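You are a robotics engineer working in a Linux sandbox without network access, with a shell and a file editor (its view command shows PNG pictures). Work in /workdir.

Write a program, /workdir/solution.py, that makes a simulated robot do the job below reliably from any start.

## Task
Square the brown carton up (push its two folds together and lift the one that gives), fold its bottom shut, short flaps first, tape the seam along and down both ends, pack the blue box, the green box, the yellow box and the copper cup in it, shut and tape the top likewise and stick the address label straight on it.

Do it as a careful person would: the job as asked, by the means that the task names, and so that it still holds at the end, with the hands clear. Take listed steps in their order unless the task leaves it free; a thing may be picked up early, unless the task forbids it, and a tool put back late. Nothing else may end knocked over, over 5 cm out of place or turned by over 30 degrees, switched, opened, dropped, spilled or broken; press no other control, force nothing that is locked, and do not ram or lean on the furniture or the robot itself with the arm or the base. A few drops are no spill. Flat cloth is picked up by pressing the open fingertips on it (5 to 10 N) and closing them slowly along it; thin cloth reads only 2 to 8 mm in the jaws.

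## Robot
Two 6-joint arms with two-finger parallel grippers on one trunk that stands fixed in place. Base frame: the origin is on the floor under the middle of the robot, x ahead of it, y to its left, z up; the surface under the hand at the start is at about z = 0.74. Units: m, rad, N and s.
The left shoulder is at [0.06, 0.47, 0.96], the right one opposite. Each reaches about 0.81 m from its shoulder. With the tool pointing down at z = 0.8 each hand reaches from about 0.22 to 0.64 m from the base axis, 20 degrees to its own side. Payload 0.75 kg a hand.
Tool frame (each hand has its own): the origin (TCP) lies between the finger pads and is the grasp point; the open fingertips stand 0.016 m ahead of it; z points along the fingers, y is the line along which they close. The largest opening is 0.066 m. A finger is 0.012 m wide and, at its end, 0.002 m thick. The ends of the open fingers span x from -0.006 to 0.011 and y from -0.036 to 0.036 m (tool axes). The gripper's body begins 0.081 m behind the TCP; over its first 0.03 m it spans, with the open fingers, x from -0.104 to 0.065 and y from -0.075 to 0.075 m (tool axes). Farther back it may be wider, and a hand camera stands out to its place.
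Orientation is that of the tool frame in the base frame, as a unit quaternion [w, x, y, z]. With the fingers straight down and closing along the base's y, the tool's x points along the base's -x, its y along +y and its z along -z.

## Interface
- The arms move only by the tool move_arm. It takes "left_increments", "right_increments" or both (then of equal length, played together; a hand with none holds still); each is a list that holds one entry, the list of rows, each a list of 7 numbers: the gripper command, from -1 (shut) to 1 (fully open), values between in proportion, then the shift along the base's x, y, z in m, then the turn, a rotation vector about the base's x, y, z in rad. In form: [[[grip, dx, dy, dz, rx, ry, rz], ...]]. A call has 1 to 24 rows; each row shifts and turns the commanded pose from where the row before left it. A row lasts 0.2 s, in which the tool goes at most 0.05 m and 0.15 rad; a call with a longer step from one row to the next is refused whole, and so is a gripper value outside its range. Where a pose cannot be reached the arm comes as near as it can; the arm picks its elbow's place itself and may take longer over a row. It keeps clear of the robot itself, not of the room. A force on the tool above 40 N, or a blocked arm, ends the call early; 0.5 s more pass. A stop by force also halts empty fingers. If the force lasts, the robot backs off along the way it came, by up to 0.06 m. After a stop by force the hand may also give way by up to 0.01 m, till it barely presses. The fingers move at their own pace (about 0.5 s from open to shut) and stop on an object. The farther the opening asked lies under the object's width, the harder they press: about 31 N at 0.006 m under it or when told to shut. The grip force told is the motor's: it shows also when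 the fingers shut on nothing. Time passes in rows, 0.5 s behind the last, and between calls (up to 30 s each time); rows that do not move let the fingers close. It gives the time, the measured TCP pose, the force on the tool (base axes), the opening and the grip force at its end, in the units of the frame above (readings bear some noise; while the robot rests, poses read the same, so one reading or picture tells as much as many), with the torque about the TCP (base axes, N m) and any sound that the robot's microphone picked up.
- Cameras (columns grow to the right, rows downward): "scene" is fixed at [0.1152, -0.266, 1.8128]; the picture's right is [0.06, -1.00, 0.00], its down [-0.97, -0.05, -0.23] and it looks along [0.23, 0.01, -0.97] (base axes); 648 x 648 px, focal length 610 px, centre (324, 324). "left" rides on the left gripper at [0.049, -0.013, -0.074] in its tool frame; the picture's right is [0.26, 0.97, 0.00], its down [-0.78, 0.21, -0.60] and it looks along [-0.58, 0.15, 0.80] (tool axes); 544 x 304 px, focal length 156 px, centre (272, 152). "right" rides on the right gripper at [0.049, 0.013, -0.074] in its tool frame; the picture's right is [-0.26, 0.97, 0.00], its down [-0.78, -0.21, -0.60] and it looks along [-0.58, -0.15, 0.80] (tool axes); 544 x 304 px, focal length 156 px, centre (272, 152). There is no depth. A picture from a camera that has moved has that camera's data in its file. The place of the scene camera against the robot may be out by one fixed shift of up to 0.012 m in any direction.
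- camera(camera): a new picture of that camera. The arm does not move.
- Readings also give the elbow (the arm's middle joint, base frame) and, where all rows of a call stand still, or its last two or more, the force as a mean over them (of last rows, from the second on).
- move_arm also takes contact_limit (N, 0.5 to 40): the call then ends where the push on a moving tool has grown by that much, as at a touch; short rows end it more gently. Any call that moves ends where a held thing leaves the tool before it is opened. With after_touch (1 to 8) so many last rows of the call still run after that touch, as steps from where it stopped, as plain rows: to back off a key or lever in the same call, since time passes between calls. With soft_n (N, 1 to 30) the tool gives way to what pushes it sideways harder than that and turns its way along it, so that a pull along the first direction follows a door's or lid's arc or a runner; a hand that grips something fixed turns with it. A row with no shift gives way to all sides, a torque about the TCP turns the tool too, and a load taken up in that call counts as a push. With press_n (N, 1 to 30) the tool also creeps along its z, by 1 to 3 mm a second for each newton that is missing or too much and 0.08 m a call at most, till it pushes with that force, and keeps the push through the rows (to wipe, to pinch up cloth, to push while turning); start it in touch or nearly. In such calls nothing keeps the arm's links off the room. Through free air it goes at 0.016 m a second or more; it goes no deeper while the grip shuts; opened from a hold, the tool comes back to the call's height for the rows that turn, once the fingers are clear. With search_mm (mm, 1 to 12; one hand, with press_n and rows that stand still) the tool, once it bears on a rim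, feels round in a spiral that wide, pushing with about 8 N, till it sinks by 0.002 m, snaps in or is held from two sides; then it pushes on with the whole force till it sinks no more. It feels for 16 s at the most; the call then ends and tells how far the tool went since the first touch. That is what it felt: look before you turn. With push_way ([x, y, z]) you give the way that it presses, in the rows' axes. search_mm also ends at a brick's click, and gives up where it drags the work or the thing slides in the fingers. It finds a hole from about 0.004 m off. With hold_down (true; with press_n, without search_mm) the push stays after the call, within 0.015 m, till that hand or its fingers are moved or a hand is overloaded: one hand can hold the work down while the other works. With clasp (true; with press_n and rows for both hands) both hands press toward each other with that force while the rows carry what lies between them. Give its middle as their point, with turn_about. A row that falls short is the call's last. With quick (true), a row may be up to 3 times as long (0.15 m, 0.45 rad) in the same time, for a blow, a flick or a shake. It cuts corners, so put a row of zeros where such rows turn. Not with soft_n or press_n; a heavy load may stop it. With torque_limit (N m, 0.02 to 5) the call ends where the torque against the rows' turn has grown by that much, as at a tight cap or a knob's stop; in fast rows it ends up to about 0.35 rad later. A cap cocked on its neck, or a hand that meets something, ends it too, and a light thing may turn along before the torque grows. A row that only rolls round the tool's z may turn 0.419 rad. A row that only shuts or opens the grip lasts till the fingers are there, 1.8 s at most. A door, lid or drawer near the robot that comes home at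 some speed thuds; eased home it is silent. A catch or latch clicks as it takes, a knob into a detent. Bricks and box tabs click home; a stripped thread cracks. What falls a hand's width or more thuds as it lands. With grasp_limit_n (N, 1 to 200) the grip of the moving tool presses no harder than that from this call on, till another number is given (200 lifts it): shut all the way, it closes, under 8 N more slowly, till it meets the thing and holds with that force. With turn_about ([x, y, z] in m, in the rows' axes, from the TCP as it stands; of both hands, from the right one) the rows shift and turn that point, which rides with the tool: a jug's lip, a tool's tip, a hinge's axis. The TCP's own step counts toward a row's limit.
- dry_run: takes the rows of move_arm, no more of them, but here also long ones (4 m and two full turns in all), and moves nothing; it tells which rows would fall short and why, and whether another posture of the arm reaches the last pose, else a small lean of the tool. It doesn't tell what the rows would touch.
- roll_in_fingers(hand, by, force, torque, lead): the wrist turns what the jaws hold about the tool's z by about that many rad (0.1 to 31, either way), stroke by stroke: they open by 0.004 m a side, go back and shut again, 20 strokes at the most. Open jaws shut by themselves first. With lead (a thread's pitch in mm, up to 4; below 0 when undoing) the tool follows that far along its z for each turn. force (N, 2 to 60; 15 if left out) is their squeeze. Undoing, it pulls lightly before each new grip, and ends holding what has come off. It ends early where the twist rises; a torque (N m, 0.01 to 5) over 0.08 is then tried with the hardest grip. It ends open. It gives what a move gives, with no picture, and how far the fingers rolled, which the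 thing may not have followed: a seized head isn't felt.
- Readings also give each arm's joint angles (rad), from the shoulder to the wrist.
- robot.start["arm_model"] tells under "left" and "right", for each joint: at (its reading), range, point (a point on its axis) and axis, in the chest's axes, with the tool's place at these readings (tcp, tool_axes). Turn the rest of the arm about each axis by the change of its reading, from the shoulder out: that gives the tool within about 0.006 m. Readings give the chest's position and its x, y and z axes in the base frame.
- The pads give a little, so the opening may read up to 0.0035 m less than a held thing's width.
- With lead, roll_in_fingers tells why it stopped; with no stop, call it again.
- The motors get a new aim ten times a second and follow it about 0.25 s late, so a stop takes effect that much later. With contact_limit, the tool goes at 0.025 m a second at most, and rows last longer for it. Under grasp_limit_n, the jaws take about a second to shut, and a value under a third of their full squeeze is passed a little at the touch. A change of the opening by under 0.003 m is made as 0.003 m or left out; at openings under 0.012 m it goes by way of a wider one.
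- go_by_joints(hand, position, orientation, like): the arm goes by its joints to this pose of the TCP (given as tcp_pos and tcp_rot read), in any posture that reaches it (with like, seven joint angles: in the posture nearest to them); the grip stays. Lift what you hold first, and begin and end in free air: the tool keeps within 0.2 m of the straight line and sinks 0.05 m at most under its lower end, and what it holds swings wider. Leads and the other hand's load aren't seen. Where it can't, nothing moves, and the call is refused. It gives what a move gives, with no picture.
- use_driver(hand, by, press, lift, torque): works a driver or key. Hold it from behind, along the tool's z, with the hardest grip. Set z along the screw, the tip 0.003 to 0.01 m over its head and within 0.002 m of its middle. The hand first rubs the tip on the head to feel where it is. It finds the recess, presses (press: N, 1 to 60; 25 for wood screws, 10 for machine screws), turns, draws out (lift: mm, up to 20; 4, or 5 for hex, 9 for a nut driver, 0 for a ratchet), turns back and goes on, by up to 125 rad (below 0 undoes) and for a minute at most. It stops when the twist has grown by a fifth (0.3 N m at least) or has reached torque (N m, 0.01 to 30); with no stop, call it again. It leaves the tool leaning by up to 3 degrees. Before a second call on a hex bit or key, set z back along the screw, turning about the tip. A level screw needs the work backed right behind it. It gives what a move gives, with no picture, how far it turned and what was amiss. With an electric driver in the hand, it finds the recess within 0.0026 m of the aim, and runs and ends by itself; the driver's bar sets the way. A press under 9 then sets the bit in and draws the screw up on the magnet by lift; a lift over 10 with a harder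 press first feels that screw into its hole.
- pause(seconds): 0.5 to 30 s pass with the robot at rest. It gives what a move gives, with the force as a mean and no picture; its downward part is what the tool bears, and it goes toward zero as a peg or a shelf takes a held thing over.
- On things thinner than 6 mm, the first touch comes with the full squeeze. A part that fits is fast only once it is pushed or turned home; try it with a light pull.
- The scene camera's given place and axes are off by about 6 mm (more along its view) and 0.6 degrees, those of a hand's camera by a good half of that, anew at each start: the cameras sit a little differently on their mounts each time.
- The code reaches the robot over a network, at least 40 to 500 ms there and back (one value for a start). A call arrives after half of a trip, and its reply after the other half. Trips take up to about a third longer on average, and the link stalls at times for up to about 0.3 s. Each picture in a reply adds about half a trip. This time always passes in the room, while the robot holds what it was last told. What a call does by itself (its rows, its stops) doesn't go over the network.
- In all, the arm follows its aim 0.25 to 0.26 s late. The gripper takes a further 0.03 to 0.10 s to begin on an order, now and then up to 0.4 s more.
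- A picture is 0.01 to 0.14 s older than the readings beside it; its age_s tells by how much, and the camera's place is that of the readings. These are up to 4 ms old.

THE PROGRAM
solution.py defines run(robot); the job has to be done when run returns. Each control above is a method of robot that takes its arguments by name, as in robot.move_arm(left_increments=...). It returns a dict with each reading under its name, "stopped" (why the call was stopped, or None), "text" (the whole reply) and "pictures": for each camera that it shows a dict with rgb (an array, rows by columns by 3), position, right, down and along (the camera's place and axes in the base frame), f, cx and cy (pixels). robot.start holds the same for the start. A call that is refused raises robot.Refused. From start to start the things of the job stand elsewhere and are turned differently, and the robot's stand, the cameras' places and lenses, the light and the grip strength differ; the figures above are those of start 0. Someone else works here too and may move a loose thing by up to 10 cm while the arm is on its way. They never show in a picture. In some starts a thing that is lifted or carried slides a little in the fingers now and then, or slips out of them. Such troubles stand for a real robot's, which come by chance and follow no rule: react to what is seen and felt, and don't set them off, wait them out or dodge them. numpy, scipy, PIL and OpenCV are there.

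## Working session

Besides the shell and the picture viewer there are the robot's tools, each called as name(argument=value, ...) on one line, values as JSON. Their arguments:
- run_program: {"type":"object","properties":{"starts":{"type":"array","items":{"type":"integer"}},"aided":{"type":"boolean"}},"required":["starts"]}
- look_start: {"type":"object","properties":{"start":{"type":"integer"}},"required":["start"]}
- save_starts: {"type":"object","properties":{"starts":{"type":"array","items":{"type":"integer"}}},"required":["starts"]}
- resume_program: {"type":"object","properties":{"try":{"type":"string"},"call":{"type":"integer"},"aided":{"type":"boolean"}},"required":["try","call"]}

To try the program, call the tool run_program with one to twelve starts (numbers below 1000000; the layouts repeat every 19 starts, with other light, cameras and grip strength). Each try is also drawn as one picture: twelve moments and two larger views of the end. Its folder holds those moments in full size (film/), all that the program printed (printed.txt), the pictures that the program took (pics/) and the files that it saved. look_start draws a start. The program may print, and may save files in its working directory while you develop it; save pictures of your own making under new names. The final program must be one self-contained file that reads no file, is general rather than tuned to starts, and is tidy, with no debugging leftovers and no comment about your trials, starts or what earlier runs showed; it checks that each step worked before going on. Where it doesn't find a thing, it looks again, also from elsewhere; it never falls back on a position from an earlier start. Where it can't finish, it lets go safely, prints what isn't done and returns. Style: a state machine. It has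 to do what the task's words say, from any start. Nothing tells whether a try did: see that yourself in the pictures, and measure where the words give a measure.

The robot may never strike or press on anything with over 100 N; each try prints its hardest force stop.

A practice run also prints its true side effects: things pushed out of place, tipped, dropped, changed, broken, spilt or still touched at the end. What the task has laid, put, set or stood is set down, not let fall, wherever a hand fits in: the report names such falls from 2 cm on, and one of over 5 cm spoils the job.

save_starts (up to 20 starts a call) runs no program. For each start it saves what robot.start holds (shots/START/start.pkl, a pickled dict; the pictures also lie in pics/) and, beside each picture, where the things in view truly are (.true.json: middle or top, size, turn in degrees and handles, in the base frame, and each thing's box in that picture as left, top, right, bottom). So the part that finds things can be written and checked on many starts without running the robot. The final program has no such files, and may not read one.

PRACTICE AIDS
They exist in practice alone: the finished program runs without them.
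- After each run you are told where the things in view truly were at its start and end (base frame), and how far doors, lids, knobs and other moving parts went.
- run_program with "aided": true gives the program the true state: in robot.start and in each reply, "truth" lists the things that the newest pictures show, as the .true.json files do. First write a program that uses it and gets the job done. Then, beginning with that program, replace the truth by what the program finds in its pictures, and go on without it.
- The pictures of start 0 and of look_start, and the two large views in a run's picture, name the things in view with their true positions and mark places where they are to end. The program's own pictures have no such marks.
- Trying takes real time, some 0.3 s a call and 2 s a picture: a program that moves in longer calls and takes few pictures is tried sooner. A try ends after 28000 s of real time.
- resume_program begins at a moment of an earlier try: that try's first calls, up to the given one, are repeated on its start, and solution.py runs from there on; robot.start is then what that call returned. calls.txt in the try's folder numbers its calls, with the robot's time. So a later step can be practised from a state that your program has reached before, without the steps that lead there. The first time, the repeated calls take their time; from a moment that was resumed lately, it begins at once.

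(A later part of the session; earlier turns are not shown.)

```bash
cd /workdir; cat src/40_things.py src/60_turning.py
```

```text
# ---------------------------------------------------------------- things

# A colour: its bounds in hue, saturation and brightness (the table has 1), and the mix of red, green and blue
# that drops at the edge of something that has it.
Tint = namedtuple("Tint", "low high mix")
BROWN = Tint((18, 0.22, 0.12), (42, 1, 2), (1, 0, -1))
ORANGE = Tint((20, 0.55, 0.15), (42, 1, 2), (1, 0, -1))
COPPER = Tint((2, 0.2, 0.2), (27, 1, 2), (1.5, -1, -0.5))
RED = Tint((-20, 0.45, 0.2), (12, 1, 2), (1, -1, 0))
YELLOW = Tint((41, 0.35, 0.25), (62, 1, 2), (0.5, 0.5, -1))
GREEN = Tint((85, 0.18, 0.15), (165, 1, 2), (-1, 2, -1))
BLUE = Tint((190, 0.3, 0.15), (235, 1, 2), (-1, 0, 1))
WHITE = Tint((-60, 0, 0.68), (300, 0.16, 2), (0.3, 0.3, 0.3))
DARK = Tint((-60, 0, 0), (300, 0.33, 0.5), (-0.3, -0.3, -0.3))

# What a thing looks like is given in parts: a unit shape, the matrix that sizes and places it, and a colour.
Part = namedtuple("Part", "hull M tint")
CUBE = ConvexHull(list(itertools.product((1, -1), repeat=3)))
DRUM, BOWL = (ConvexHull([heading(angle) * (1 if z > 0 else foot) + Z * z for angle in rad(np.arange(0, 360, 15)) for z in (1, -1)])
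              for foot in (1, 0.82))


def part(T, half, tint=None, hull=CUBE):
    return Part(hull, T * np.append(half, 1), tint)


def corners(boxes):
    return np.concatenate([apply(T, CUBE.points * half) for T, half in boxes])


ROBOT_PLATE = (pose((-0.12, 0, 0.733)), (0.3, 0.6, 0.1))
ROBOT_POST = (pose((-0.29, 0, 1.2)), (0.09, 0.08, 0.5))


class Thing:
    """Something that stands on the table, as a box with x along its length. T is None till it has been seen."""

    yaws, least_match = range(0, 180, 10), 0.12

    def __init__(self, name, size, tint=None, round_=False):
        self.name, self.half, self.tint, self.round = name, np.array(size) / 2, tint, round_
        self.T = None

    def at(self, x, y, yaw, floor=TABLE):
        return planar(x, y, yaw, floor + self.half[2])

    def guesses(self, x, y):
        """The poses that a search for it tries at a place."""
        return [self.at(x, y, yaw) for yaw in rad(self.yaws)]

    def boxes(self):
        return [(self.T, self.half)]

    def parts(self):
        return [part(self.T, self.half, self.tint, BOWL if self.round else CUBE)]


def make_items():
    return [Thing("green box", (0.07, 0.052, 0.028), GREEN), Thing("yellow box", (0.06, 0.036, 0.024), YELLOW),
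            Thing("blue box", (0.105, 0.042, 0.032), BLUE), Thing("copper cup", (0.052, 0.052, 0.042), COPPER, round_=True)]


LABEL_HALF = vec(0.057, 0.038, 0.0002)


class Feeder(Thing):
    """The label feeder; the label lies on top and stands out over its edge along x."""

    yaws, least_match = range(100, 260, 8), 0.5

    def __init__(self):
        super().__init__("label feeder", (0.118, 0.12, 0.075), DARK)

    @property
    def label(self):
        return self.T @ pose((0.026, 0, self.half[2]))

    def parts(self):
        return [part(self.T @ pose((-0.004, 0, 0)), (0.054, 0.0595, self.half[2]), DARK), part(self.label, LABEL_HALF, WHITE)]


HANDLE, ROLL, ROLLER = vec(-0.0885, -0.0163, 0), vec(0.037, 0.0085, 0), vec(0.1415, -0.0505, 0)
HANDLE_HALF, ROLL_HALF, ROLLER_HALF = vec(0.0645, 0.01, 0.0145), vec(0.054, 0.054, 0.024), vec(0.012, 0.012, 0.026)


class Gun(Thing):
    """The tape gun; x points from its handle to its nose and z along the roll's axis."""

    yaws, least_match = range(-90, 90, 5), 0.6

    def __init__(self):
        super().__init__("tape gun", (0.307, 0.125, 0.058))
        self.home = self.hold = None

    def boxes(self):
        return placed(self.T, [(pose(HANDLE), HANDLE_HALF), (pose(ROLL), ROLL_HALF + Z * 0.005),
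                               (pose((0.12, -0.035, 0)), vec(0.034, 0.028, 0.029))])

    def parts(self):
        return [part(self.T @ pose(HANDLE), HANDLE_HALF, RED), part(self.T @ pose(ROLL), ROLL_HALF, ORANGE, DRUM)]


class Leaflet(Thing):
    """The leaning leaflet, known by its two lowest pictures; its frame is in the middle of its foot."""

    yaws, least_match = range(-12, 13, 3), 0.25
    SHEET = pose(R=turn(Y * rad(24)))

    def __init__(self):
        super().__init__("leaflet", (0, 0.42, 0))

    def boxes(self):
        return [(self.T @ self.SHEET @ pose((0.05, 0, 0.15)), vec(0.055, 0.215, 0.155))]

    def parts(self):
        return [part(self.T @ self.SHEET @ pose((0, y, 0.051)), (0.001, 0.047, 0.035), BROWN) for y in (0.102, -0.1)]


FINGER_END = ConvexHull([(x, y, z) for z, xs, ys in ((0.016, (-0.0026, 0.0075), (0.0006, 0.0024)),
                                                     (-0.012, (-0.0078, 0.0135), (0.0006, 0.0135))) for x in xs for y in ys])


class Fingers:
    """The ends of a hand's fingers as they stand now."""

    def __init__(self, arm):
        self.ends = [part(arm.pose @ pose(Y * side * arm.width / 2), (1, side, 1), DARK, FINGER_END) for side in (1, -1)]

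    def parts(self):
        return self.ends


CARD, FLAP = 0.0034, 0.075
INNER_LENGTH, INNER_WIDTH = 0.22, 0.15
HALF_LENGTH, HALF_WIDTH, HALF_HEIGHT = INNER_LENGTH / 2 + CARD, INNER_WIDTH / 2 + CARD, 0.05
SHORT_HINGE, LONG_HINGE = vec(0.112, 0, 0.0475), vec(0, 0.0765, 0.0515)
BOTTOM, TOP = 1, -1
FLAPS = list(itertools.product((BOTTOM, TOP), (1, -1)))
FLAT, SQUARE = rad(2), rad(90)
# How the carton rests: its roll about the seam, and the height of its middle over the table.
WAYS = BOTTOM_UP, ON_FRONT, UPRIGHT, ON_BACK = (0, 0.1265), (90, HALF_WIDTH), (180, 0.052), (-90, HALF_WIDTH)


def resting(x, y, yaw, way):
    roll, height = way
    return planar(x, y, yaw, TABLE + height) @ pose(R=turn(X * rad(roll)))


class Carton:
    """Its frame has x along the seam, y from the front wall to the back wall and z towards the bottom.
    The front wall keeps its place in that frame when the angle at the corners changes."""

    name, least_match = "carton", 0.4

    def __init__(self, T=None, angle=SQUARE):
        self.T, self.angle, self.rigid = T, angle, False
        self.short = dict.fromkeys(FLAPS, 0.0)
        self.long = dict.fromkeys(FLAPS, 0.0)

    def guesses(self, x, y):
        if self.angle < rad(20):
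            return [resting(x, y, yaw, ON_FRONT) for yaw in rad(range(-160, -20, 4))]
        return [resting(x, y, yaw, way) for way in WAYS for yaw in rad(range(-180, 180, 10))]

    def twins(self):
        """The poses in which it looks just the same."""
        middle = (heading(self.angle) - Y) * INNER_WIDTH / 2
        return [self.T, self.T @ swung(pose(), middle, Z * math.pi)] if self.angle > rad(20) else [self.T]

    @property
    def shut(self):
        return all(self.long[self.upper_end, side] > rad(75) for side in (1, -1))

    @property
    def way(self):
        roll = math.atan2(self.T[2, 1], self.T[2, 2])
        return min(WAYS, key=lambda way: abs(wrap(rad(way[0]) - roll)))

    @property
    def upper_end(self):
        """The end that is up or, if the carton lies, the one that is to come up."""
        return TOP if self.way == UPRIGHT or self.way != BOTTOM_UP and self.rigid else BOTTOM

    @property
    def seam_frame(self):
        """Frame in the middle of the upper opening, with x along the seam, away from the left arm."""
        x, y, z = apply(self.T, (heading(self.angle) - Y) * INNER_WIDTH / 2 + Z * LONG_HINGE * self.upper_end)
        return planar(x, y, wrap(bearing(self.T[:3, 0]) + rad(40), math.pi) - rad(40), z)

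    def set_flaps(self, flaps, angle):
        for side in (1, -1):
            flaps[self.upper_end, side] = angle

    def wall(self, long, side):
        """Frame in the middle of a wall, with x along it and y out of the carton."""
        across = heading(self.angle)
        middle = (across - Y) * INNER_WIDTH / 2 + side * (across * INNER_WIDTH if long else X * INNER_LENGTH) / 2
        out = side * (Y if long else np.cross(across, Z))
        return pose(middle + out * CARD / 2, axes(Z, y=out))

    def flap(self, long, end, side):
        """Frame in the middle of a flap's hinge, with x along it and z towards its free edge."""
        angle, hinge = (self.long[end, side], LONG_HINGE) if long else (self.short[end, side], SHORT_HINGE)
        return self.wall(long, side) @ pose(Z * hinge[2] * end, turn(X * (angle if end == BOTTOM else math.pi - angle)))

    def shape(self):
        """Walls and flaps as boxes in the carton's frame."""
        boxes = []
        for long, side in itertools.product((True, False), (1, -1)):
            half = (INNER_LENGTH if long else INNER_WIDTH) / 2
            boxes.append((self.wall(long, side), vec(half, CARD / 2, HALF_HEIGHT)))
            boxes += [(self.flap(long, end, side) @ pose(Z * FLAP / 2), vec(half - 0.002, CARD / 2, FLAP / 2)) for end in (BOTTOM, TOP)]
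        return boxes

    def boxes(self):
        return placed(self.T, self.shape())

    def parts(self):
        return [part(T, half, BROWN) for T, half in self.boxes()]

    def as_if(self, T=None, angle=None):
        other = copy.deepcopy(self)
        other.T, other.angle = self.T if T is None else T, angle or self.angle
        return other
# ---------------------------------------------------------------- moving and turning the carton

CLASP_OPENING, CLASP_SQUEEZE = 0.04, 0.009
PINCH_OPENING = 0.05


def carton_path(carton, goal, held, hop):
    """Poses of the carton, led by its point held, to the goal. If it is to rest on another face there, the edge
    between the two faces is drawn to its last place while that point rises over it; then it rolls over this edge."""
    start = carton.T
    down, new_down = -start[2, :3], -goal[2, :3]
    rolls = abs(down @ new_down) < 0.5
    edge, axis, peak = held, X, 0.0
    if rolls:
        points = corners(carton.shape())
        edge, axis = sum(d * (points @ d).max() for d in (down, new_down)), goal[:3, :3] @ np.cross(new_down, down)
        peak = math.atan2((edge - held) @ new_down, (edge - held) @ down)
    first, last, yaw = apply(start, edge), apply(goal, edge), wrap(bearing(start[:3, 0]) - bearing(goal[:3, 0]))

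    def rolled(angle):
        return swung(goal, last, axis * (angle - math.pi / 2)) if rolls else goal

    path = [start]
    for part in np.linspace(0, 1, 2 + int(max(peak / 0.18, abs(yaw) / 0.25, np.linalg.norm(last - first) / 0.04))):
        to_go = 1 - part ** (2 if rolls else 1)
        path.append(moved(swung(rolled(peak * part), last, Z * yaw * to_go), flat(first - last) * to_go + Z * hop))
    if rolls:
        path += [moved(rolled(peak + (math.pi / 2 - peak) * part), Z * (hop + (0.003 - hop) * part)) for part in (0.25, 0.5, 0.75, 1)]
    return np.array(path + [goal])


def clear_path(carton, path, solids):
    """Least distance between the carton, all along the path, and the solids."""
    return solids.gap([box for T in path[1:] for box in placed(T, carton.shape())])


def flap_grips(arm, carton, flap):
    """Tool poses in the carton's frame that pinch the edge of the long flap with this frame, and their costs."""
    own, grips, costs = Solids(carton.shape()), [], []
    for slant, place, flip in itertools.product(rad(np.arange(-60, 61, 15)), (-0.07, -0.035, 0, 0.035, 0.07), (1, -1)):
        grips.append(flap @ pose((place, 0, FLAP - 0.01), axes(-Z * math.cos(slant) + X * math.sin(slant), y=flip * Y)))
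        costs.append(0.15 * abs(slant) + 3 * abs(place))
    free = arm.hand_gap(np.array(grips), own, PINCH_OPENING) > 0.008
    return np.array(grips)[free], np.array(costs)[free]


def plan_pinch(arm, carton, goal, solids):
    """How one hand takes a long flap and leads the carton to the goal, and the carton's path; None if it cannot.
    To be stood up, it is taken by its upper flap, which bends outwards under the load."""
    lying, end, plans = carton.way in (ON_FRONT, ON_BACK), carton.upper_end, []
    for side in [int(np.sign(carton.T[2, 1]))] if lying else [1, -1]:
        path = carton_path(carton, goal, LONG_HINGE * vec(0, side, end), 0.01 if lying else 0.002)
        if clear_path(carton, path, solids) > 0.004:
            flap = carton.flap(True, end, side) @ pose(R=turn(X * end * rad(-12) * lying))
            grips, costs = flap_grips(arm, carton, flap)
            away = pose(flap[:3, 2] * 0.04)
            choice = arm.choose(np.concatenate([[path[0] @ away], path, [goal @ away]])[None] @ grips[:, None], costs, solids, PINCH_OPENING)
            plans += [(choice, path)] if choice else []
    return max(plans, key=lambda plan: plan[0].score, default=None)


def pinch_and_lead(bench, arm, choice, goal):
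    body = bench.body
    body.reach(arm, choice, PINCH_OPENING, bench.solids())
    bench.confirm(bench.carton)
    body.go({arm: choice.poses[1]}, pace=0.012, fix=2, within=0.0015)
    body.grip(arm, 0)
    if arm.width < 0.0008:
        raise Setback("the flap is not between the fingers")
    for T in choice.poses[2:-1]:
        body.go({arm: T}, pace=0.015, fix=1, within=0.002)
    bench.carton.T = goal
    body.grip(arm, PINCH_OPENING)
    body.go({arm: choice.poses[-1]}, fix=1, within=0.005)


def plan_clasp(arm, carton, path, held, solids):
    """How the fingertips of one hand press on an end wall, at the height of the point held, all along the carton's path."""
    own, out, paths, costs = Solids(carton.shape()), X * np.sign(carton.T[1, 0] * arm.shoulder[1]), [], []
    for slant, round_, flip in itertools.product(rad([10, 20, 30, 40]), rad(np.arange(0, 360, 15)), (1, -1)):
        across = vec(0, math.cos(round_), math.sin(round_))
        R = axes(-out * math.cos(slant) + across * math.sin(slant), y=flip * np.cross(X, across))
        grip = pose(out * HALF_LENGTH + held - R @ vec(0.011 if R[:, 0] @ out < 0 else -0.006, 0, 0.016), R)
        if arm.hand_gap(grip, own, CLASP_OPENING) > 0.006:
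            apart = moved(grip, out * 0.025)
            paths.append(np.concatenate([[path[0] @ apart], path @ grip, [path[-1] @ apart]]))
            costs.append(0.6 * slant)
    return arm.choose(paths, np.array(costs), solids, CLASP_OPENING)


def clasp_and_lead(bench, plan, goal):
    body = bench.body

    def axis(i):
        return unit(plan[body.left].poses[i, :3, 3] - plan[body.right].poses[i, :3, 3])

    def hands(i, gap):
        return {arm: moved(choice.poses[i], -arm.sign * gap * axis(i)) for arm, choice in plan.items()}

    for arm, choice in plan.items():
        body.reach(arm, choice, CLASP_OPENING, bench.solids())
    bench.confirm(bench.carton)
    body.go(hands(1, 0.012), fix=1)
    body.go(hands(1, 0.003), pace=0.005, fix=1, within=0.0015)
    for i in range(1, len(plan[body.left].poses) - 1):
        body.go(hands(i, -CLASP_SQUEEZE), pace=0.008, fix=1, within=0.002, loose=axis(i))
    bench.carton.T = goal
    body.go(hands(-2, 0.008), pace=0.005)
    body.go(hands(-1, 0.005), pace=0.01, fix=1, within=0.004)


def swept(carton, path, plan):
    """The boxes that the carton and the arms take up on their way."""
    return ([box for T in path for box in placed(T, carton.shape())]
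            + [box for arm, choice in plan.items() for q in choice.joints for box in arm.boxes(q)])


def lay_on_side(bench):
    """Roll the carton, between both hands, from its legs onto a long wall, with its open end towards the robot."""
    body, carton, solids = bench.body, bench.carton, bench.solids(bench.carton, *bench.items)
    now, goals, best = bearing(carton.T[:3, 0]), [], (0, None)
    for x, y, yaw in itertools.product(np.arange(0.37, 0.5, 0.02), np.arange(-0.26, -0.11, 0.03), rad([-45, -55, -65, -75])):
        both = [resting(x, y, now + wrap(yaw - now, math.pi), way) for way in (ON_FRONT, ON_BACK)]
        goals.append(max(both, key=lambda T: T[0, 2]))
    for goal in sorted(goals, key=lambda T: np.linalg.norm(T[:2, 3] - carton.T[:2, 3]) + 0.1 * abs(wrap(bearing(T[:3, 0]) - now))):
        held = goal[2, :3] * 0.035
        path, lying = carton_path(carton, goal, held, 0.006), carton.as_if(goal)
        if clear_path(carton, path, solids) < 0.012 or corners(lying.boxes())[:, 0].min() < bench.near_edge - 0.01:
            continue
        plan = {arm: plan_clasp(arm, carton, path, held, solids) for arm in body.arms}
        score = least_score(plan.values())
        if score > best[0] and any(plan_pinch(body.right, lying, T, solids) for T in standing_near(lying, UPRIGHT)):
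            best = (score, (path, plan))
            if score > 0.6:
                break
    if best[1] is None:
        raise Setback("there is no room to turn the carton over")
    path, plan = best[1]
    if not clear_one(bench, swept(carton, path, plan)):
        clasp_and_lead(bench, plan, path[-1])


def standing_near(carton, way):
    """Poses near by in which the lying carton could be stood up."""
    x, y = carton.T[:2, 3]
    return [resting(x + dx, y + dy, bearing(carton.T[:3, 0]) + spin, way)
            for dx, dy, spin in itertools.product((-0.03, 0, -0.06), (0, -0.04, 0.04), rad([0, 20, -20])) if x + dx > 0.33]


def best_places(bench, way, yaws, worth):
    """Poses in which the carton could rest that way with its seam at the yaws (degrees), and their worth.
    The best come first: those that are near and amid other good ones."""
    carton, solids = bench.carton, bench.solids(bench.carton, *bench.items)
    now = bearing(carton.T[:3, 0])
    spans = np.arange(max(0.32, bench.near_edge + 0.08), 0.5, 0.02), np.arange(-0.3, -0.05, 0.02), rad(yaws)
    poses = [resting(x, y, now + wrap(yaw - now, math.pi), way) for x, y, yaw in itertools.product(*spans)]
    scores = np.array([max(worth(carton.as_if(T), solids), 0) if solids.gap(placed(T, carton.shape())) > 0.012 else 0 for T in poses])
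    around = uniform_filter(scores.reshape([len(span) for span in spans]), 3, mode=("constant", "constant", "nearest")).ravel()
    rank = np.minimum(scores, around) - np.array([np.linalg.norm(T[:2, 3] - carton.T[:2, 3]) for T in poses]) / 2
    return [(scores[i], poses[i]) for i in np.argsort(-rank) if scores[i] > 0]


def bring(bench, way, yaws, worth):
    """True if the carton rests that way where worth(carton, solids) is good enough; if not, take a step towards that."""
    body, carton, solids = bench.body, bench.carton, bench.solids(bench.carton, *bench.items)
    present = worth(carton, solids) if carton.way == way else -np.inf
    if present > 0.45:
        return True
    if {carton.way, way} == {BOTTOM_UP, UPRIGHT}:
        lay_on_side(bench)
        return False
    anywhere = [(0, T) for T in standing_near(carton, way) if carton.way != way]
    for score, goal in best_places(bench, way, yaws, worth) + anywhere:
        if present > max(score - 0.2, 0):
            return True
        if carton.shut:
            slide(bench, goal)
            return False
        for arm in (body.right, body.left):
            plan = plan_pinch(arm, carton, goal, solids)
            if plan and plan[0].score > 0.3:
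                choice, path = plan
                if not clear_one(bench, swept(carton, path, {arm: choice})):
                    pinch_and_lead(bench, arm, choice, goal)
                return False
    raise Setback("the carton cannot be brought to a place to work at")
```

```bash
cd /workdir; cat src/50_bench.py src/70_packing.py; cat dev/v.py; cat tools/vall
```

```text
# ---------------------------------------------------------------- knowing the table

HOME = vec(-0.6, -0.6, 1.9, 0, 1.84, 0)
JOINT_SPREAD = rad([1.5, 1, 1, 4, 2, 3])
BEFORE_LOOKING = [(pose((0.5, 0, TABLE)), (0.5, 0.8, 0.09)), (pose((0.75, -0.2, 0.87), turn(Y * 0.3)), (0.14, 0.3, 0.2))]


class Bench:
    """The things on the table, and the cameras that keep track of them."""

    def __init__(self, body):
        self.body = body
        self.cameras = {arm: Camera(arm) for arm in (None, *body.arms)}
        self.carton, self.feeder, self.gun, self.leaflet = Carton(angle=FLAT), Feeder(), Gun(), Leaflet()
        self.items, self.label = make_items(), Thing("label", 2 * LABEL_HALF, WHITE)
        self.area = self.near_edge = None
        self.unknown = BEFORE_LOOKING
        self.chance = np.random.default_rng(1)

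    @property
    def all(self):
        return [self.carton, self.feeder, self.gun, *self.items, self.leaflet]

    def known(self, *left_out):
        return [thing for thing in self.all if thing.T is not None and thing not in left_out]

    def solids(self, *left_out):
        return Solids([ROBOT_PLATE, ROBOT_POST, *self.unknown] + [box for thing in self.known(*left_out) for box in thing.boxes()])

    def park(self, *arms):
        for arm in arms or self.body.arms:
            if np.abs(arm.read_joints - HOME).max() > 0.2:
                self.body.travel(arm, HOME + arm.offsets, self.solids())

    def look(self, arm=None):
        """A view from the scene camera or from that of an arm."""
        camera = self.cameras[arm]
        picture = self.body.call("camera", camera=camera.name)["pictures"][camera.name]
        return View(camera, picture, [ROBOT_PLATE] + [box for other in self.body.arms if other is not arm for box in other.boxes()])

    def agreement(self, thing, view):
        return view.agreement(thing, [piece for other in self.known(thing) for piece in other.parts()])

    def refine(self, thing, view, *knobs):
        """Fit the thing to the view; True if it is then seen where it is thought to be."""
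        adjust([view], [thing], [table_knob(thing), *knobs], self.known(thing))
        share, count = self.agreement(thing, view)
        return share > 0.55 and count > 12

    def search(self, thing, view):
        """Look for the thing all over the view; its pose stays as it was if it is not there."""
        before = thing.T
        thing.T = pose((0.4, -0.1, TABLE)) if before is None else before
        fixed = [piece for other in self.known(thing) if thing is self.leaflet for piece in other.parts()]
        for _ in range(2):
            match = view.search(thing, thing.guesses(*thing.T[:2, 3]), self.area, fixed)
        if match > thing.least_match and (thing is self.leaflet or self.refine(thing, view)):
            return True
        thing.T = before
        return False

    def locate(self, thing, view):
        """Bring the thing's pose up to date; False if the view does not show it."""
        before = thing.T
        if self.refine(thing, view):
            return True
        thing.T = before
        return self.search(thing, view)

    def refresh(self):
        """Get the arms out of sight and bring all that the scene camera shows up to date."""
        self.park()
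        view, carton = self.look(), self.carton
        before = carton.T, carton.angle
        if not self.fit_carton(view):
            carton.T, carton.angle = before
            raise Setback("the carton is not to be seen")
        for thing in self.known(carton, self.leaflet):
            share, count = self.agreement(thing, view)
            if share < 0.5 and count > 25:
                self.locate(thing, view)
        return view

    def glance(self):
        """Fit the carton anew while a hand is on it; it is then known to be near where it was."""
        carton, kept = self.carton, copy.deepcopy(vars(self.carton))
        if not self.refine(carton, self.look(), *self.carton_knobs()):
            vars(carton).update(kept)

    def confirm(self, thing):
        """Before a hand touches the thing: make sure that nobody has moved it."""
        share, count = self.agreement(thing, self.look())
        if share < 0.45 and count > 25:
            raise Setback(f"the {thing.name} is not where it was")

    def fit_flaps(self):
        """Find out how far the upper long flaps are shut."""
        self.park()
        view, carton = self.look(), self.carton
        fits, start = [], carton.T
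        for near, far in itertools.product(rad([90, 55, 25, 0]), repeat=2):
            carton.T, carton.long[carton.upper_end, -1], carton.long[carton.upper_end, 1] = start, near, far
            self.refine(carton, view, *self.carton_knobs())
            fits.append((self.agreement(carton, view)[0], copy.deepcopy(vars(carton))))
            if fits[-1][0] > 0.9:
                break
        vars(carton).update(max(fits, key=lambda fit: fit[0])[1])
        return self.refresh()

    def carton_knobs(self):
        carton = self.carton
        loose = [key for key in FLAPS if carton.angle > rad(20) and carton.long[key] != SQUARE]
        return [flap_knob(carton.long, key, 0.05) for key in loose] + [number_knob(carton, "angle", 0.2 * (not carton.rigid), carton.angle)]

    def fit_carton(self, view):
        """Fit place and, while the tube can still shear, angle of the carton; from where it was, else from anywhere."""
        carton, expected = self.carton, self.carton.T
        for angle in [None, carton.angle] + ([] if carton.rigid else list(rad([90, 70, 50, 30, 15, 110, 2]))):
            if angle is not None:
                carton.angle = angle
                view.search(carton, carton.guesses(*carton.T[:2, 3]), self.area, [])
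                carton.T = min(carton.twins(), key=lambda T: np.linalg.norm((T - expected)[:3, :3]))
            for _ in range(2):
                self.refine(carton, view, *self.carton_knobs())
            if self.agreement(carton, view)[0] > 0.7:
                return True
        return False

    def find_table(self, view):
        """The cells that belong to the table, and where its near edge is."""
        bright = cv2.morphologyEx(np.uint8(view.on_table(view.mask(WHITE)) > 0.5), cv2.MORPH_OPEN, np.ones((5, 5)))
        self.near_edge = GRID_X[np.argmax(bright[:, (GRID_Y > -0.4) & (GRID_Y < 0.3)].mean(1) > 0.2)]
        self.area = (GRID[..., 0] > self.near_edge - 0.02) & (GRID[..., 0] < 0.75) & (GRID[..., 1] < 0.45)

    def peek(self, arm, target, facing=Z):
        """Look at a point of a surface that faces some way with a hand's camera, from a place chosen by chance."""
        solids = self.solids()
        for _ in range(1000):
            way = heading(bearing(target - arm.shoulder) + self.chance.uniform(-1.6, 1.6))
            R = leaning(way, self.chance.uniform(0, 0.9)) @ turn(Z * self.chance.uniform(-1.5, 1.5))
            sight = R @ unit(vec(-0.3, 0, 1))
            T = pose(target + sight * self.chance.uniform(0.14, 0.26) / min(sight[2], -0.5), R)
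            seen_from = unit((T @ self.cameras[arm].mount)[:3, 3] - target) if facing is not Z else Z
            choice = seen_from @ facing > 0.45 and arm.choose(T[None, None], np.zeros(1), solids, FULL_OPENING)
            if choice and choice.score > 0.6:
                try:
                    self.body.travel(arm, choice.joints[0], solids)
                except Setback:
                    continue
                self.body.grip(arm, FULL_OPENING)
                return self.look(arm)
        raise Setback(f"the {arm.side} camera has no place to look from")

    def arm_knobs(self, arm):
        return [number_knob(arm, "offsets", JOINT_SPREAD, np.zeros(6)),
                pose_knob(arm, "base", arm.read_base, [0.004] * 3 + [0.003, 0.003, 0], arm.read_base)]

    def camera_knob(self, arm):
        camera = self.cameras[arm]
        if arm is None:
            return pose_knob(camera, "mount", camera.given, [0.01] * 3 + [0.01] * 3, camera.given)
        return pose_knob(camera, "mount", pose(FINGERTIP), [0.0002] * 3 + [0.005] * 3)

    def survey(self):
        """Find all things, and learn from many views of them how arms and cameras differ from their readings."""
        body = self.body
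        self.park()
        scene = self.look()
        self.find_table(scene)
        for thing in self.all:
            self.search(thing, scene)
        if self.carton.T is None:
            raise Setback("the carton is not to be seen")
        self.unknown = BEFORE_LOOKING[:1 if self.leaflet.T is not None else 2]
        left_fold, right_fold = apply(self.carton.T, [(-0.11, -HALF_WIDTH, 0), (0.26, -HALF_WIDTH, 0)])
        targets = {body.right: [(left_fold + right_fold) / 2] * 7 + [right_fold - Y * 0.08] * 3,
                   body.left: [left_fold] * 7 + [left_fold + Y * 0.18] * 3}
        views = [scene]
        for arm, points in targets.items():
            mine = []
            for point in points:
                mine.append(self.peek(arm, point))
                if len(mine) <= 3:
                    adjust(mine[-1:], [Fingers(arm)], [pose_knob(self.cameras[arm], "mount", pose(), [0.003] * 3 + [0] * 3)])
            self.park(arm)
            adjust(mine, [self.carton], self.arm_knobs(arm), reaches=(40, 25, 15, 8))
            views += mine
        if self.agreement(self.carton, self.look())[0] < 0.55:
            raise Setback("the carton was moved")
        self.calibrate(views, (8, 5))
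        for thing in self.all:
            if thing.T is None and not any(self.search(thing, view) for view in views[::-1]) and thing is not self.leaflet:
                raise Setback(f"the {thing.name} is not to be seen")
        self.calibrate(views, (5, 3, 3))
        if np.median([self.agreement(self.carton, view)[0] for view in views]) < 0.7:
            raise Setback("the cameras do not agree")
        self.search(self.leaflet, scene)
        self.find_table(scene)
        self.unknown = []
        body.rebase(*body.arms)

    def calibrate(self, views, reaches):
        things = self.known(self.leaflet)
        knobs = [knob for arm in self.body.arms for knob in self.arm_knobs(arm)]
        adjust(views, things, knobs + [self.camera_knob(arm) for arm in self.cameras] + [table_knob(thing) for thing in things],
               reaches=reaches)
# ---------------------------------------------------------------- packing

FLOOR = TABLE + 0.0068
# The hand fits into the carton only leaning, and with its fingertips no lower than this over the floor.
PACKING_TILT, PACKING_HEIGHT, PACKING_ACROSS = rad(23), 0.037, 0.038
# Places along the carton: where an item goes down, how far it sweeps the one before it aside, and where it stays.
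SLOTS = {"green box": (-0.03, -0.034, -0.034), "yellow box": (0.034, -0.04, 0.034),
         "blue box": (-0.018, 0.04, 0.036), "copper cup": (-0.022, -0.022, -0.022)}


def packing_grips(item):
    """Tool poses in the item's frame. A box is held by one end, so that the other can reach down to the floor."""
    point, pitch = vec(0, 0, item.half[2] - 0.009), 0.0
    if not item.round:
        point = vec(item.half[0] * 0.62, 0, item.half[2] - 0.012)
        along, up = point[[0, 2]] + item.half[[0, 2]]
        pitch = math.asin(PACKING_HEIGHT / math.hypot(along, up)) - math.atan2(up, along)
    return np.array([planar(0, 0, azimuth, 0) @ tips_at(point, leaning(X, PACKING_TILT - pitch)) for azimuth in azimuths(item)])


def packing_frame(carton):
    """Frame on the carton's floor with x along the seam and y away from the right arm."""
    yaw = wrap(bearing(carton.T[:3, 0]) + rad(30), math.pi) - rad(30)
    return planar(*carton.T[:2, 3], yaw, FLOOR)


def plan_packing(arm, item, carton, solids):
    """How the item, held in a packing grip, is lowered into the carton, makes room there and comes to its place."""
    frame, (enter, sweep, rest) = packing_frame(carton), SLOTS[item.name]

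    def tool(along, height):
        skew = np.clip(abs(along) - 0.022, 0, 0.018) * np.sign(along) * rad(16) / 0.018
        point = vec(along, PACKING_ACROSS - 0.25 * max(height - 0.06, 0), PACKING_HEIGHT + height)
        return frame @ tips_at(point, leaning(heading(math.pi / 2 - skew), PACKING_TILT))

    path = [tool(enter / 3, 0.165), tool(enter / 3, 0.045), tool(enter, 0.038), tool(enter, 0.009),
            tool(sweep, 0.009), tool(rest, 0.007), tool(rest, 0), tool(rest / 2, 0.045), tool(0, 0.165)]
    return arm.choose([path], 0, solids, ways=(False,))


def packing_grip(arm, item, T, solids):
    """The grip in which the arm can take the item at the pose T to pack it, or None."""
    grips = packing_grips(item)
    choice = arm.choose(descents(T @ grips), 0, solids, open_for(item), ways=(False,))
    return grips[choice.index] if choice and choice.score > 0.5 else None


def pack(bench, item):
    """Take one step towards having the item in the carton; True when it is in."""
    body, arm, carton, solids = bench.body, bench.body.right, bench.carton, bench.solids(item)
    grip = packing_grip(arm, item, item.T, solids)
    if grip is None:
        transfer(bench, item, (T for T in free_places(bench, item, vec(0.34, -0.03, 0))
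                               if all(packing_grip(arm, item, moved(T, Y * shift), solids) is not None for shift in (0.012, -0.005))))
        return False
    choice = plan_packing(arm, item, carton, bench.solids(carton, item))
    take(bench, arm, item, grip, False)
    body.travel(arm, choice.joints[0], solids, gently=True)
    body.go({arm: choice.poses[0]}, fix=2, within=0.002)
    for T in choice.poses[1:6]:
        body.go({arm: T}, pace=0.008, fix=2, within=0.0015)
    set_down(body, arm, item, choice.poses[6])
    item.T = choice.poses[6] @ np.linalg.inv(grip)
    for T in choice.poses[7:]:
        body.go({arm: T}, pace=0.012, fix=1, within=0.002)
    return True
from job import *
import pickle,time,sys
from PIL import Image
sys.path.insert(0,'/workdir/tools'); from mont import mont
np.set_printoptions(precision=2,suppress=True,linewidth=200)
def mm(v): return ','.join(f'{x*1000:.1f}' for x in np.ravel(v))
def draw(view,things,scale=2,reach=3,others=()):
    im=cv2.resize((view.rgb*200).clip(0,255).astype(np.uint8),None,fx=scale,fy=scale,interpolation=cv2.INTER_CUBIC)
    for t in things:
        oth=[p for o in (*things,*others) if o is not t for p in o.parts()]
        for u in view.outline(t.parts(),oth)[2]: cv2.circle(im,tuple(np.int32((u+.5)*scale)),1,(255,0,255),-1)
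        for u in view.edges(t.parts(),oth,reach).pixels: cv2.circle(im,tuple(np.int32((u+.5)*scale)),1,(0,255,0),-1)
    return im
def views_of(D):
    arms={s:Arm(s) for s in SIDES}; cams={'scene':Camera(),**{s:Camera(arms[s]) for s in SIDES}}; V=[]
    for d in D:
        for s,a in arms.items(): a.read_joints=d['q'][s]; a.read_pose=d['T'][s]; a.opening=d['w'][s]
        V.append(View(cams[d['cam']],d['P'],[ROBOT_PLATE]+[b for s,a in arms.items() if s!=d['cam'] for b in a.boxes()]))
    return arms,cams,V
def terr(t,Tt):
    n={'carton':'brown carton','tape gun':'red tape gun'}.get(t.name,t.name)
    if n not in Tt: return '-'
    off=90 if 'feeder' in n else 0
    return f"{t.name[:4]}({mm(t.T[:2,3]-Tt[n]['centre'][:2])};{deg(wrap(bearing(t.T[:3,0])-rad(Tt[n]['yaw']+off),math.pi)):.1f})"
def true_things(Tt):
    c=Tt['brown carton']; P={n:vec(*t['centre']) for n,t in Tt.items() if 'centre' in t}
    y0=rad(c['yaw']); C=Carton(angle=FLAT); C.T=resting(*c["centre"][:2],y0,ON_FRONT)
    nm={'brown carton':C.wall(True,-1),'brown carton back wall':C.wall(True,1),'brown carton left wall':C.wall(False,-1),'brown carton right wall':C.wall(False,1)}
    for w,l,s in(('front',1,-1),('back',1,1),('left',0,-1),('right',0,1)):
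        for e,en in((BOTTOM,'bottom'),(TOP,'top')): nm[f'brown carton {w} {en} flap']=C.flap(bool(l),e,s)@pose(Z*FLAP/2)
    A=np.array([(C.T@T)[:3,3] for n,T in nm.items() if n in P]); B=np.array([P[n] for n in nm if n in P])
    a,b=A-A.mean(0),B-B.mean(0); th=math.atan2(np.cross(a,b)[:,2].sum(),(a*b)[:,:2].sum())
    C.T=moved(swung(C.T,A.mean(0),Z*th),flat(B.mean(0)-A.mean(0))); C.res=apply(np.linalg.inv(C.T),B)-np.array([T[:3,3] for n,T in nm.items() if n in P])
    items=make_items()
    for i in items: i.T=i.at(*Tt[i.name]['centre'][:2],rad(Tt[i.name]['yaw']))
    F=Feeder(); t=Tt['label feeder']; F.T=F.at(*t['centre'][:2],rad(t['yaw']-90))
    G=Gun(); t=Tt['red tape gun']; G.T=G.at(*t['centre'][:2],rad(t['yaw']))
    return C,items,F,G
def mm(v): return ','.join(f'{x*1000:.0f}' for x in np.ravel(v))
def why(arm,path,solids,opening=None,load=NO_LOAD,fl=False):
    q,sp=arm.inverse(np.array(path),fl); q=np.unwrap(q,axis=0); g=arm.clearance(q,solids,opening,load)
    print(' spare',mm(sp),'\n gap',mm(g)); [print(f' q{i+1}',','.join(f'{v:.0f}' for v in deg(q[:,i]))) for i in(3,4,5)]
def off(run,n):
    import glob,pickle
    return pickle.load(open(glob.glob(f'/workdir/runs/{run}*/ck_{n}.pkl')[0],'rb'))[0]
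def vj(s,k): return pickle.load(open(f'/tmp/vj_{s}_{k}.pkl','rb'))
def desc(w): print(' '.join(f"{t.name[:4]}({mm(t.T[:2,3])};{deg(bearing(t.T[:3,0])):.0f})" for t in w.known()),'edge',mm([w.near_edge]))
#!/bin/bash
# vall seed layouts...
seed=$1; shift; export OMP_NUM_THREADS=1 OPENBLAS_NUM_THREADS=1
printf '%s\n' "$@" | xargs -P2 -n1 timeout 500 /workdir/tools/py /workdir/dev/virtual.py $seed | sort -n
```

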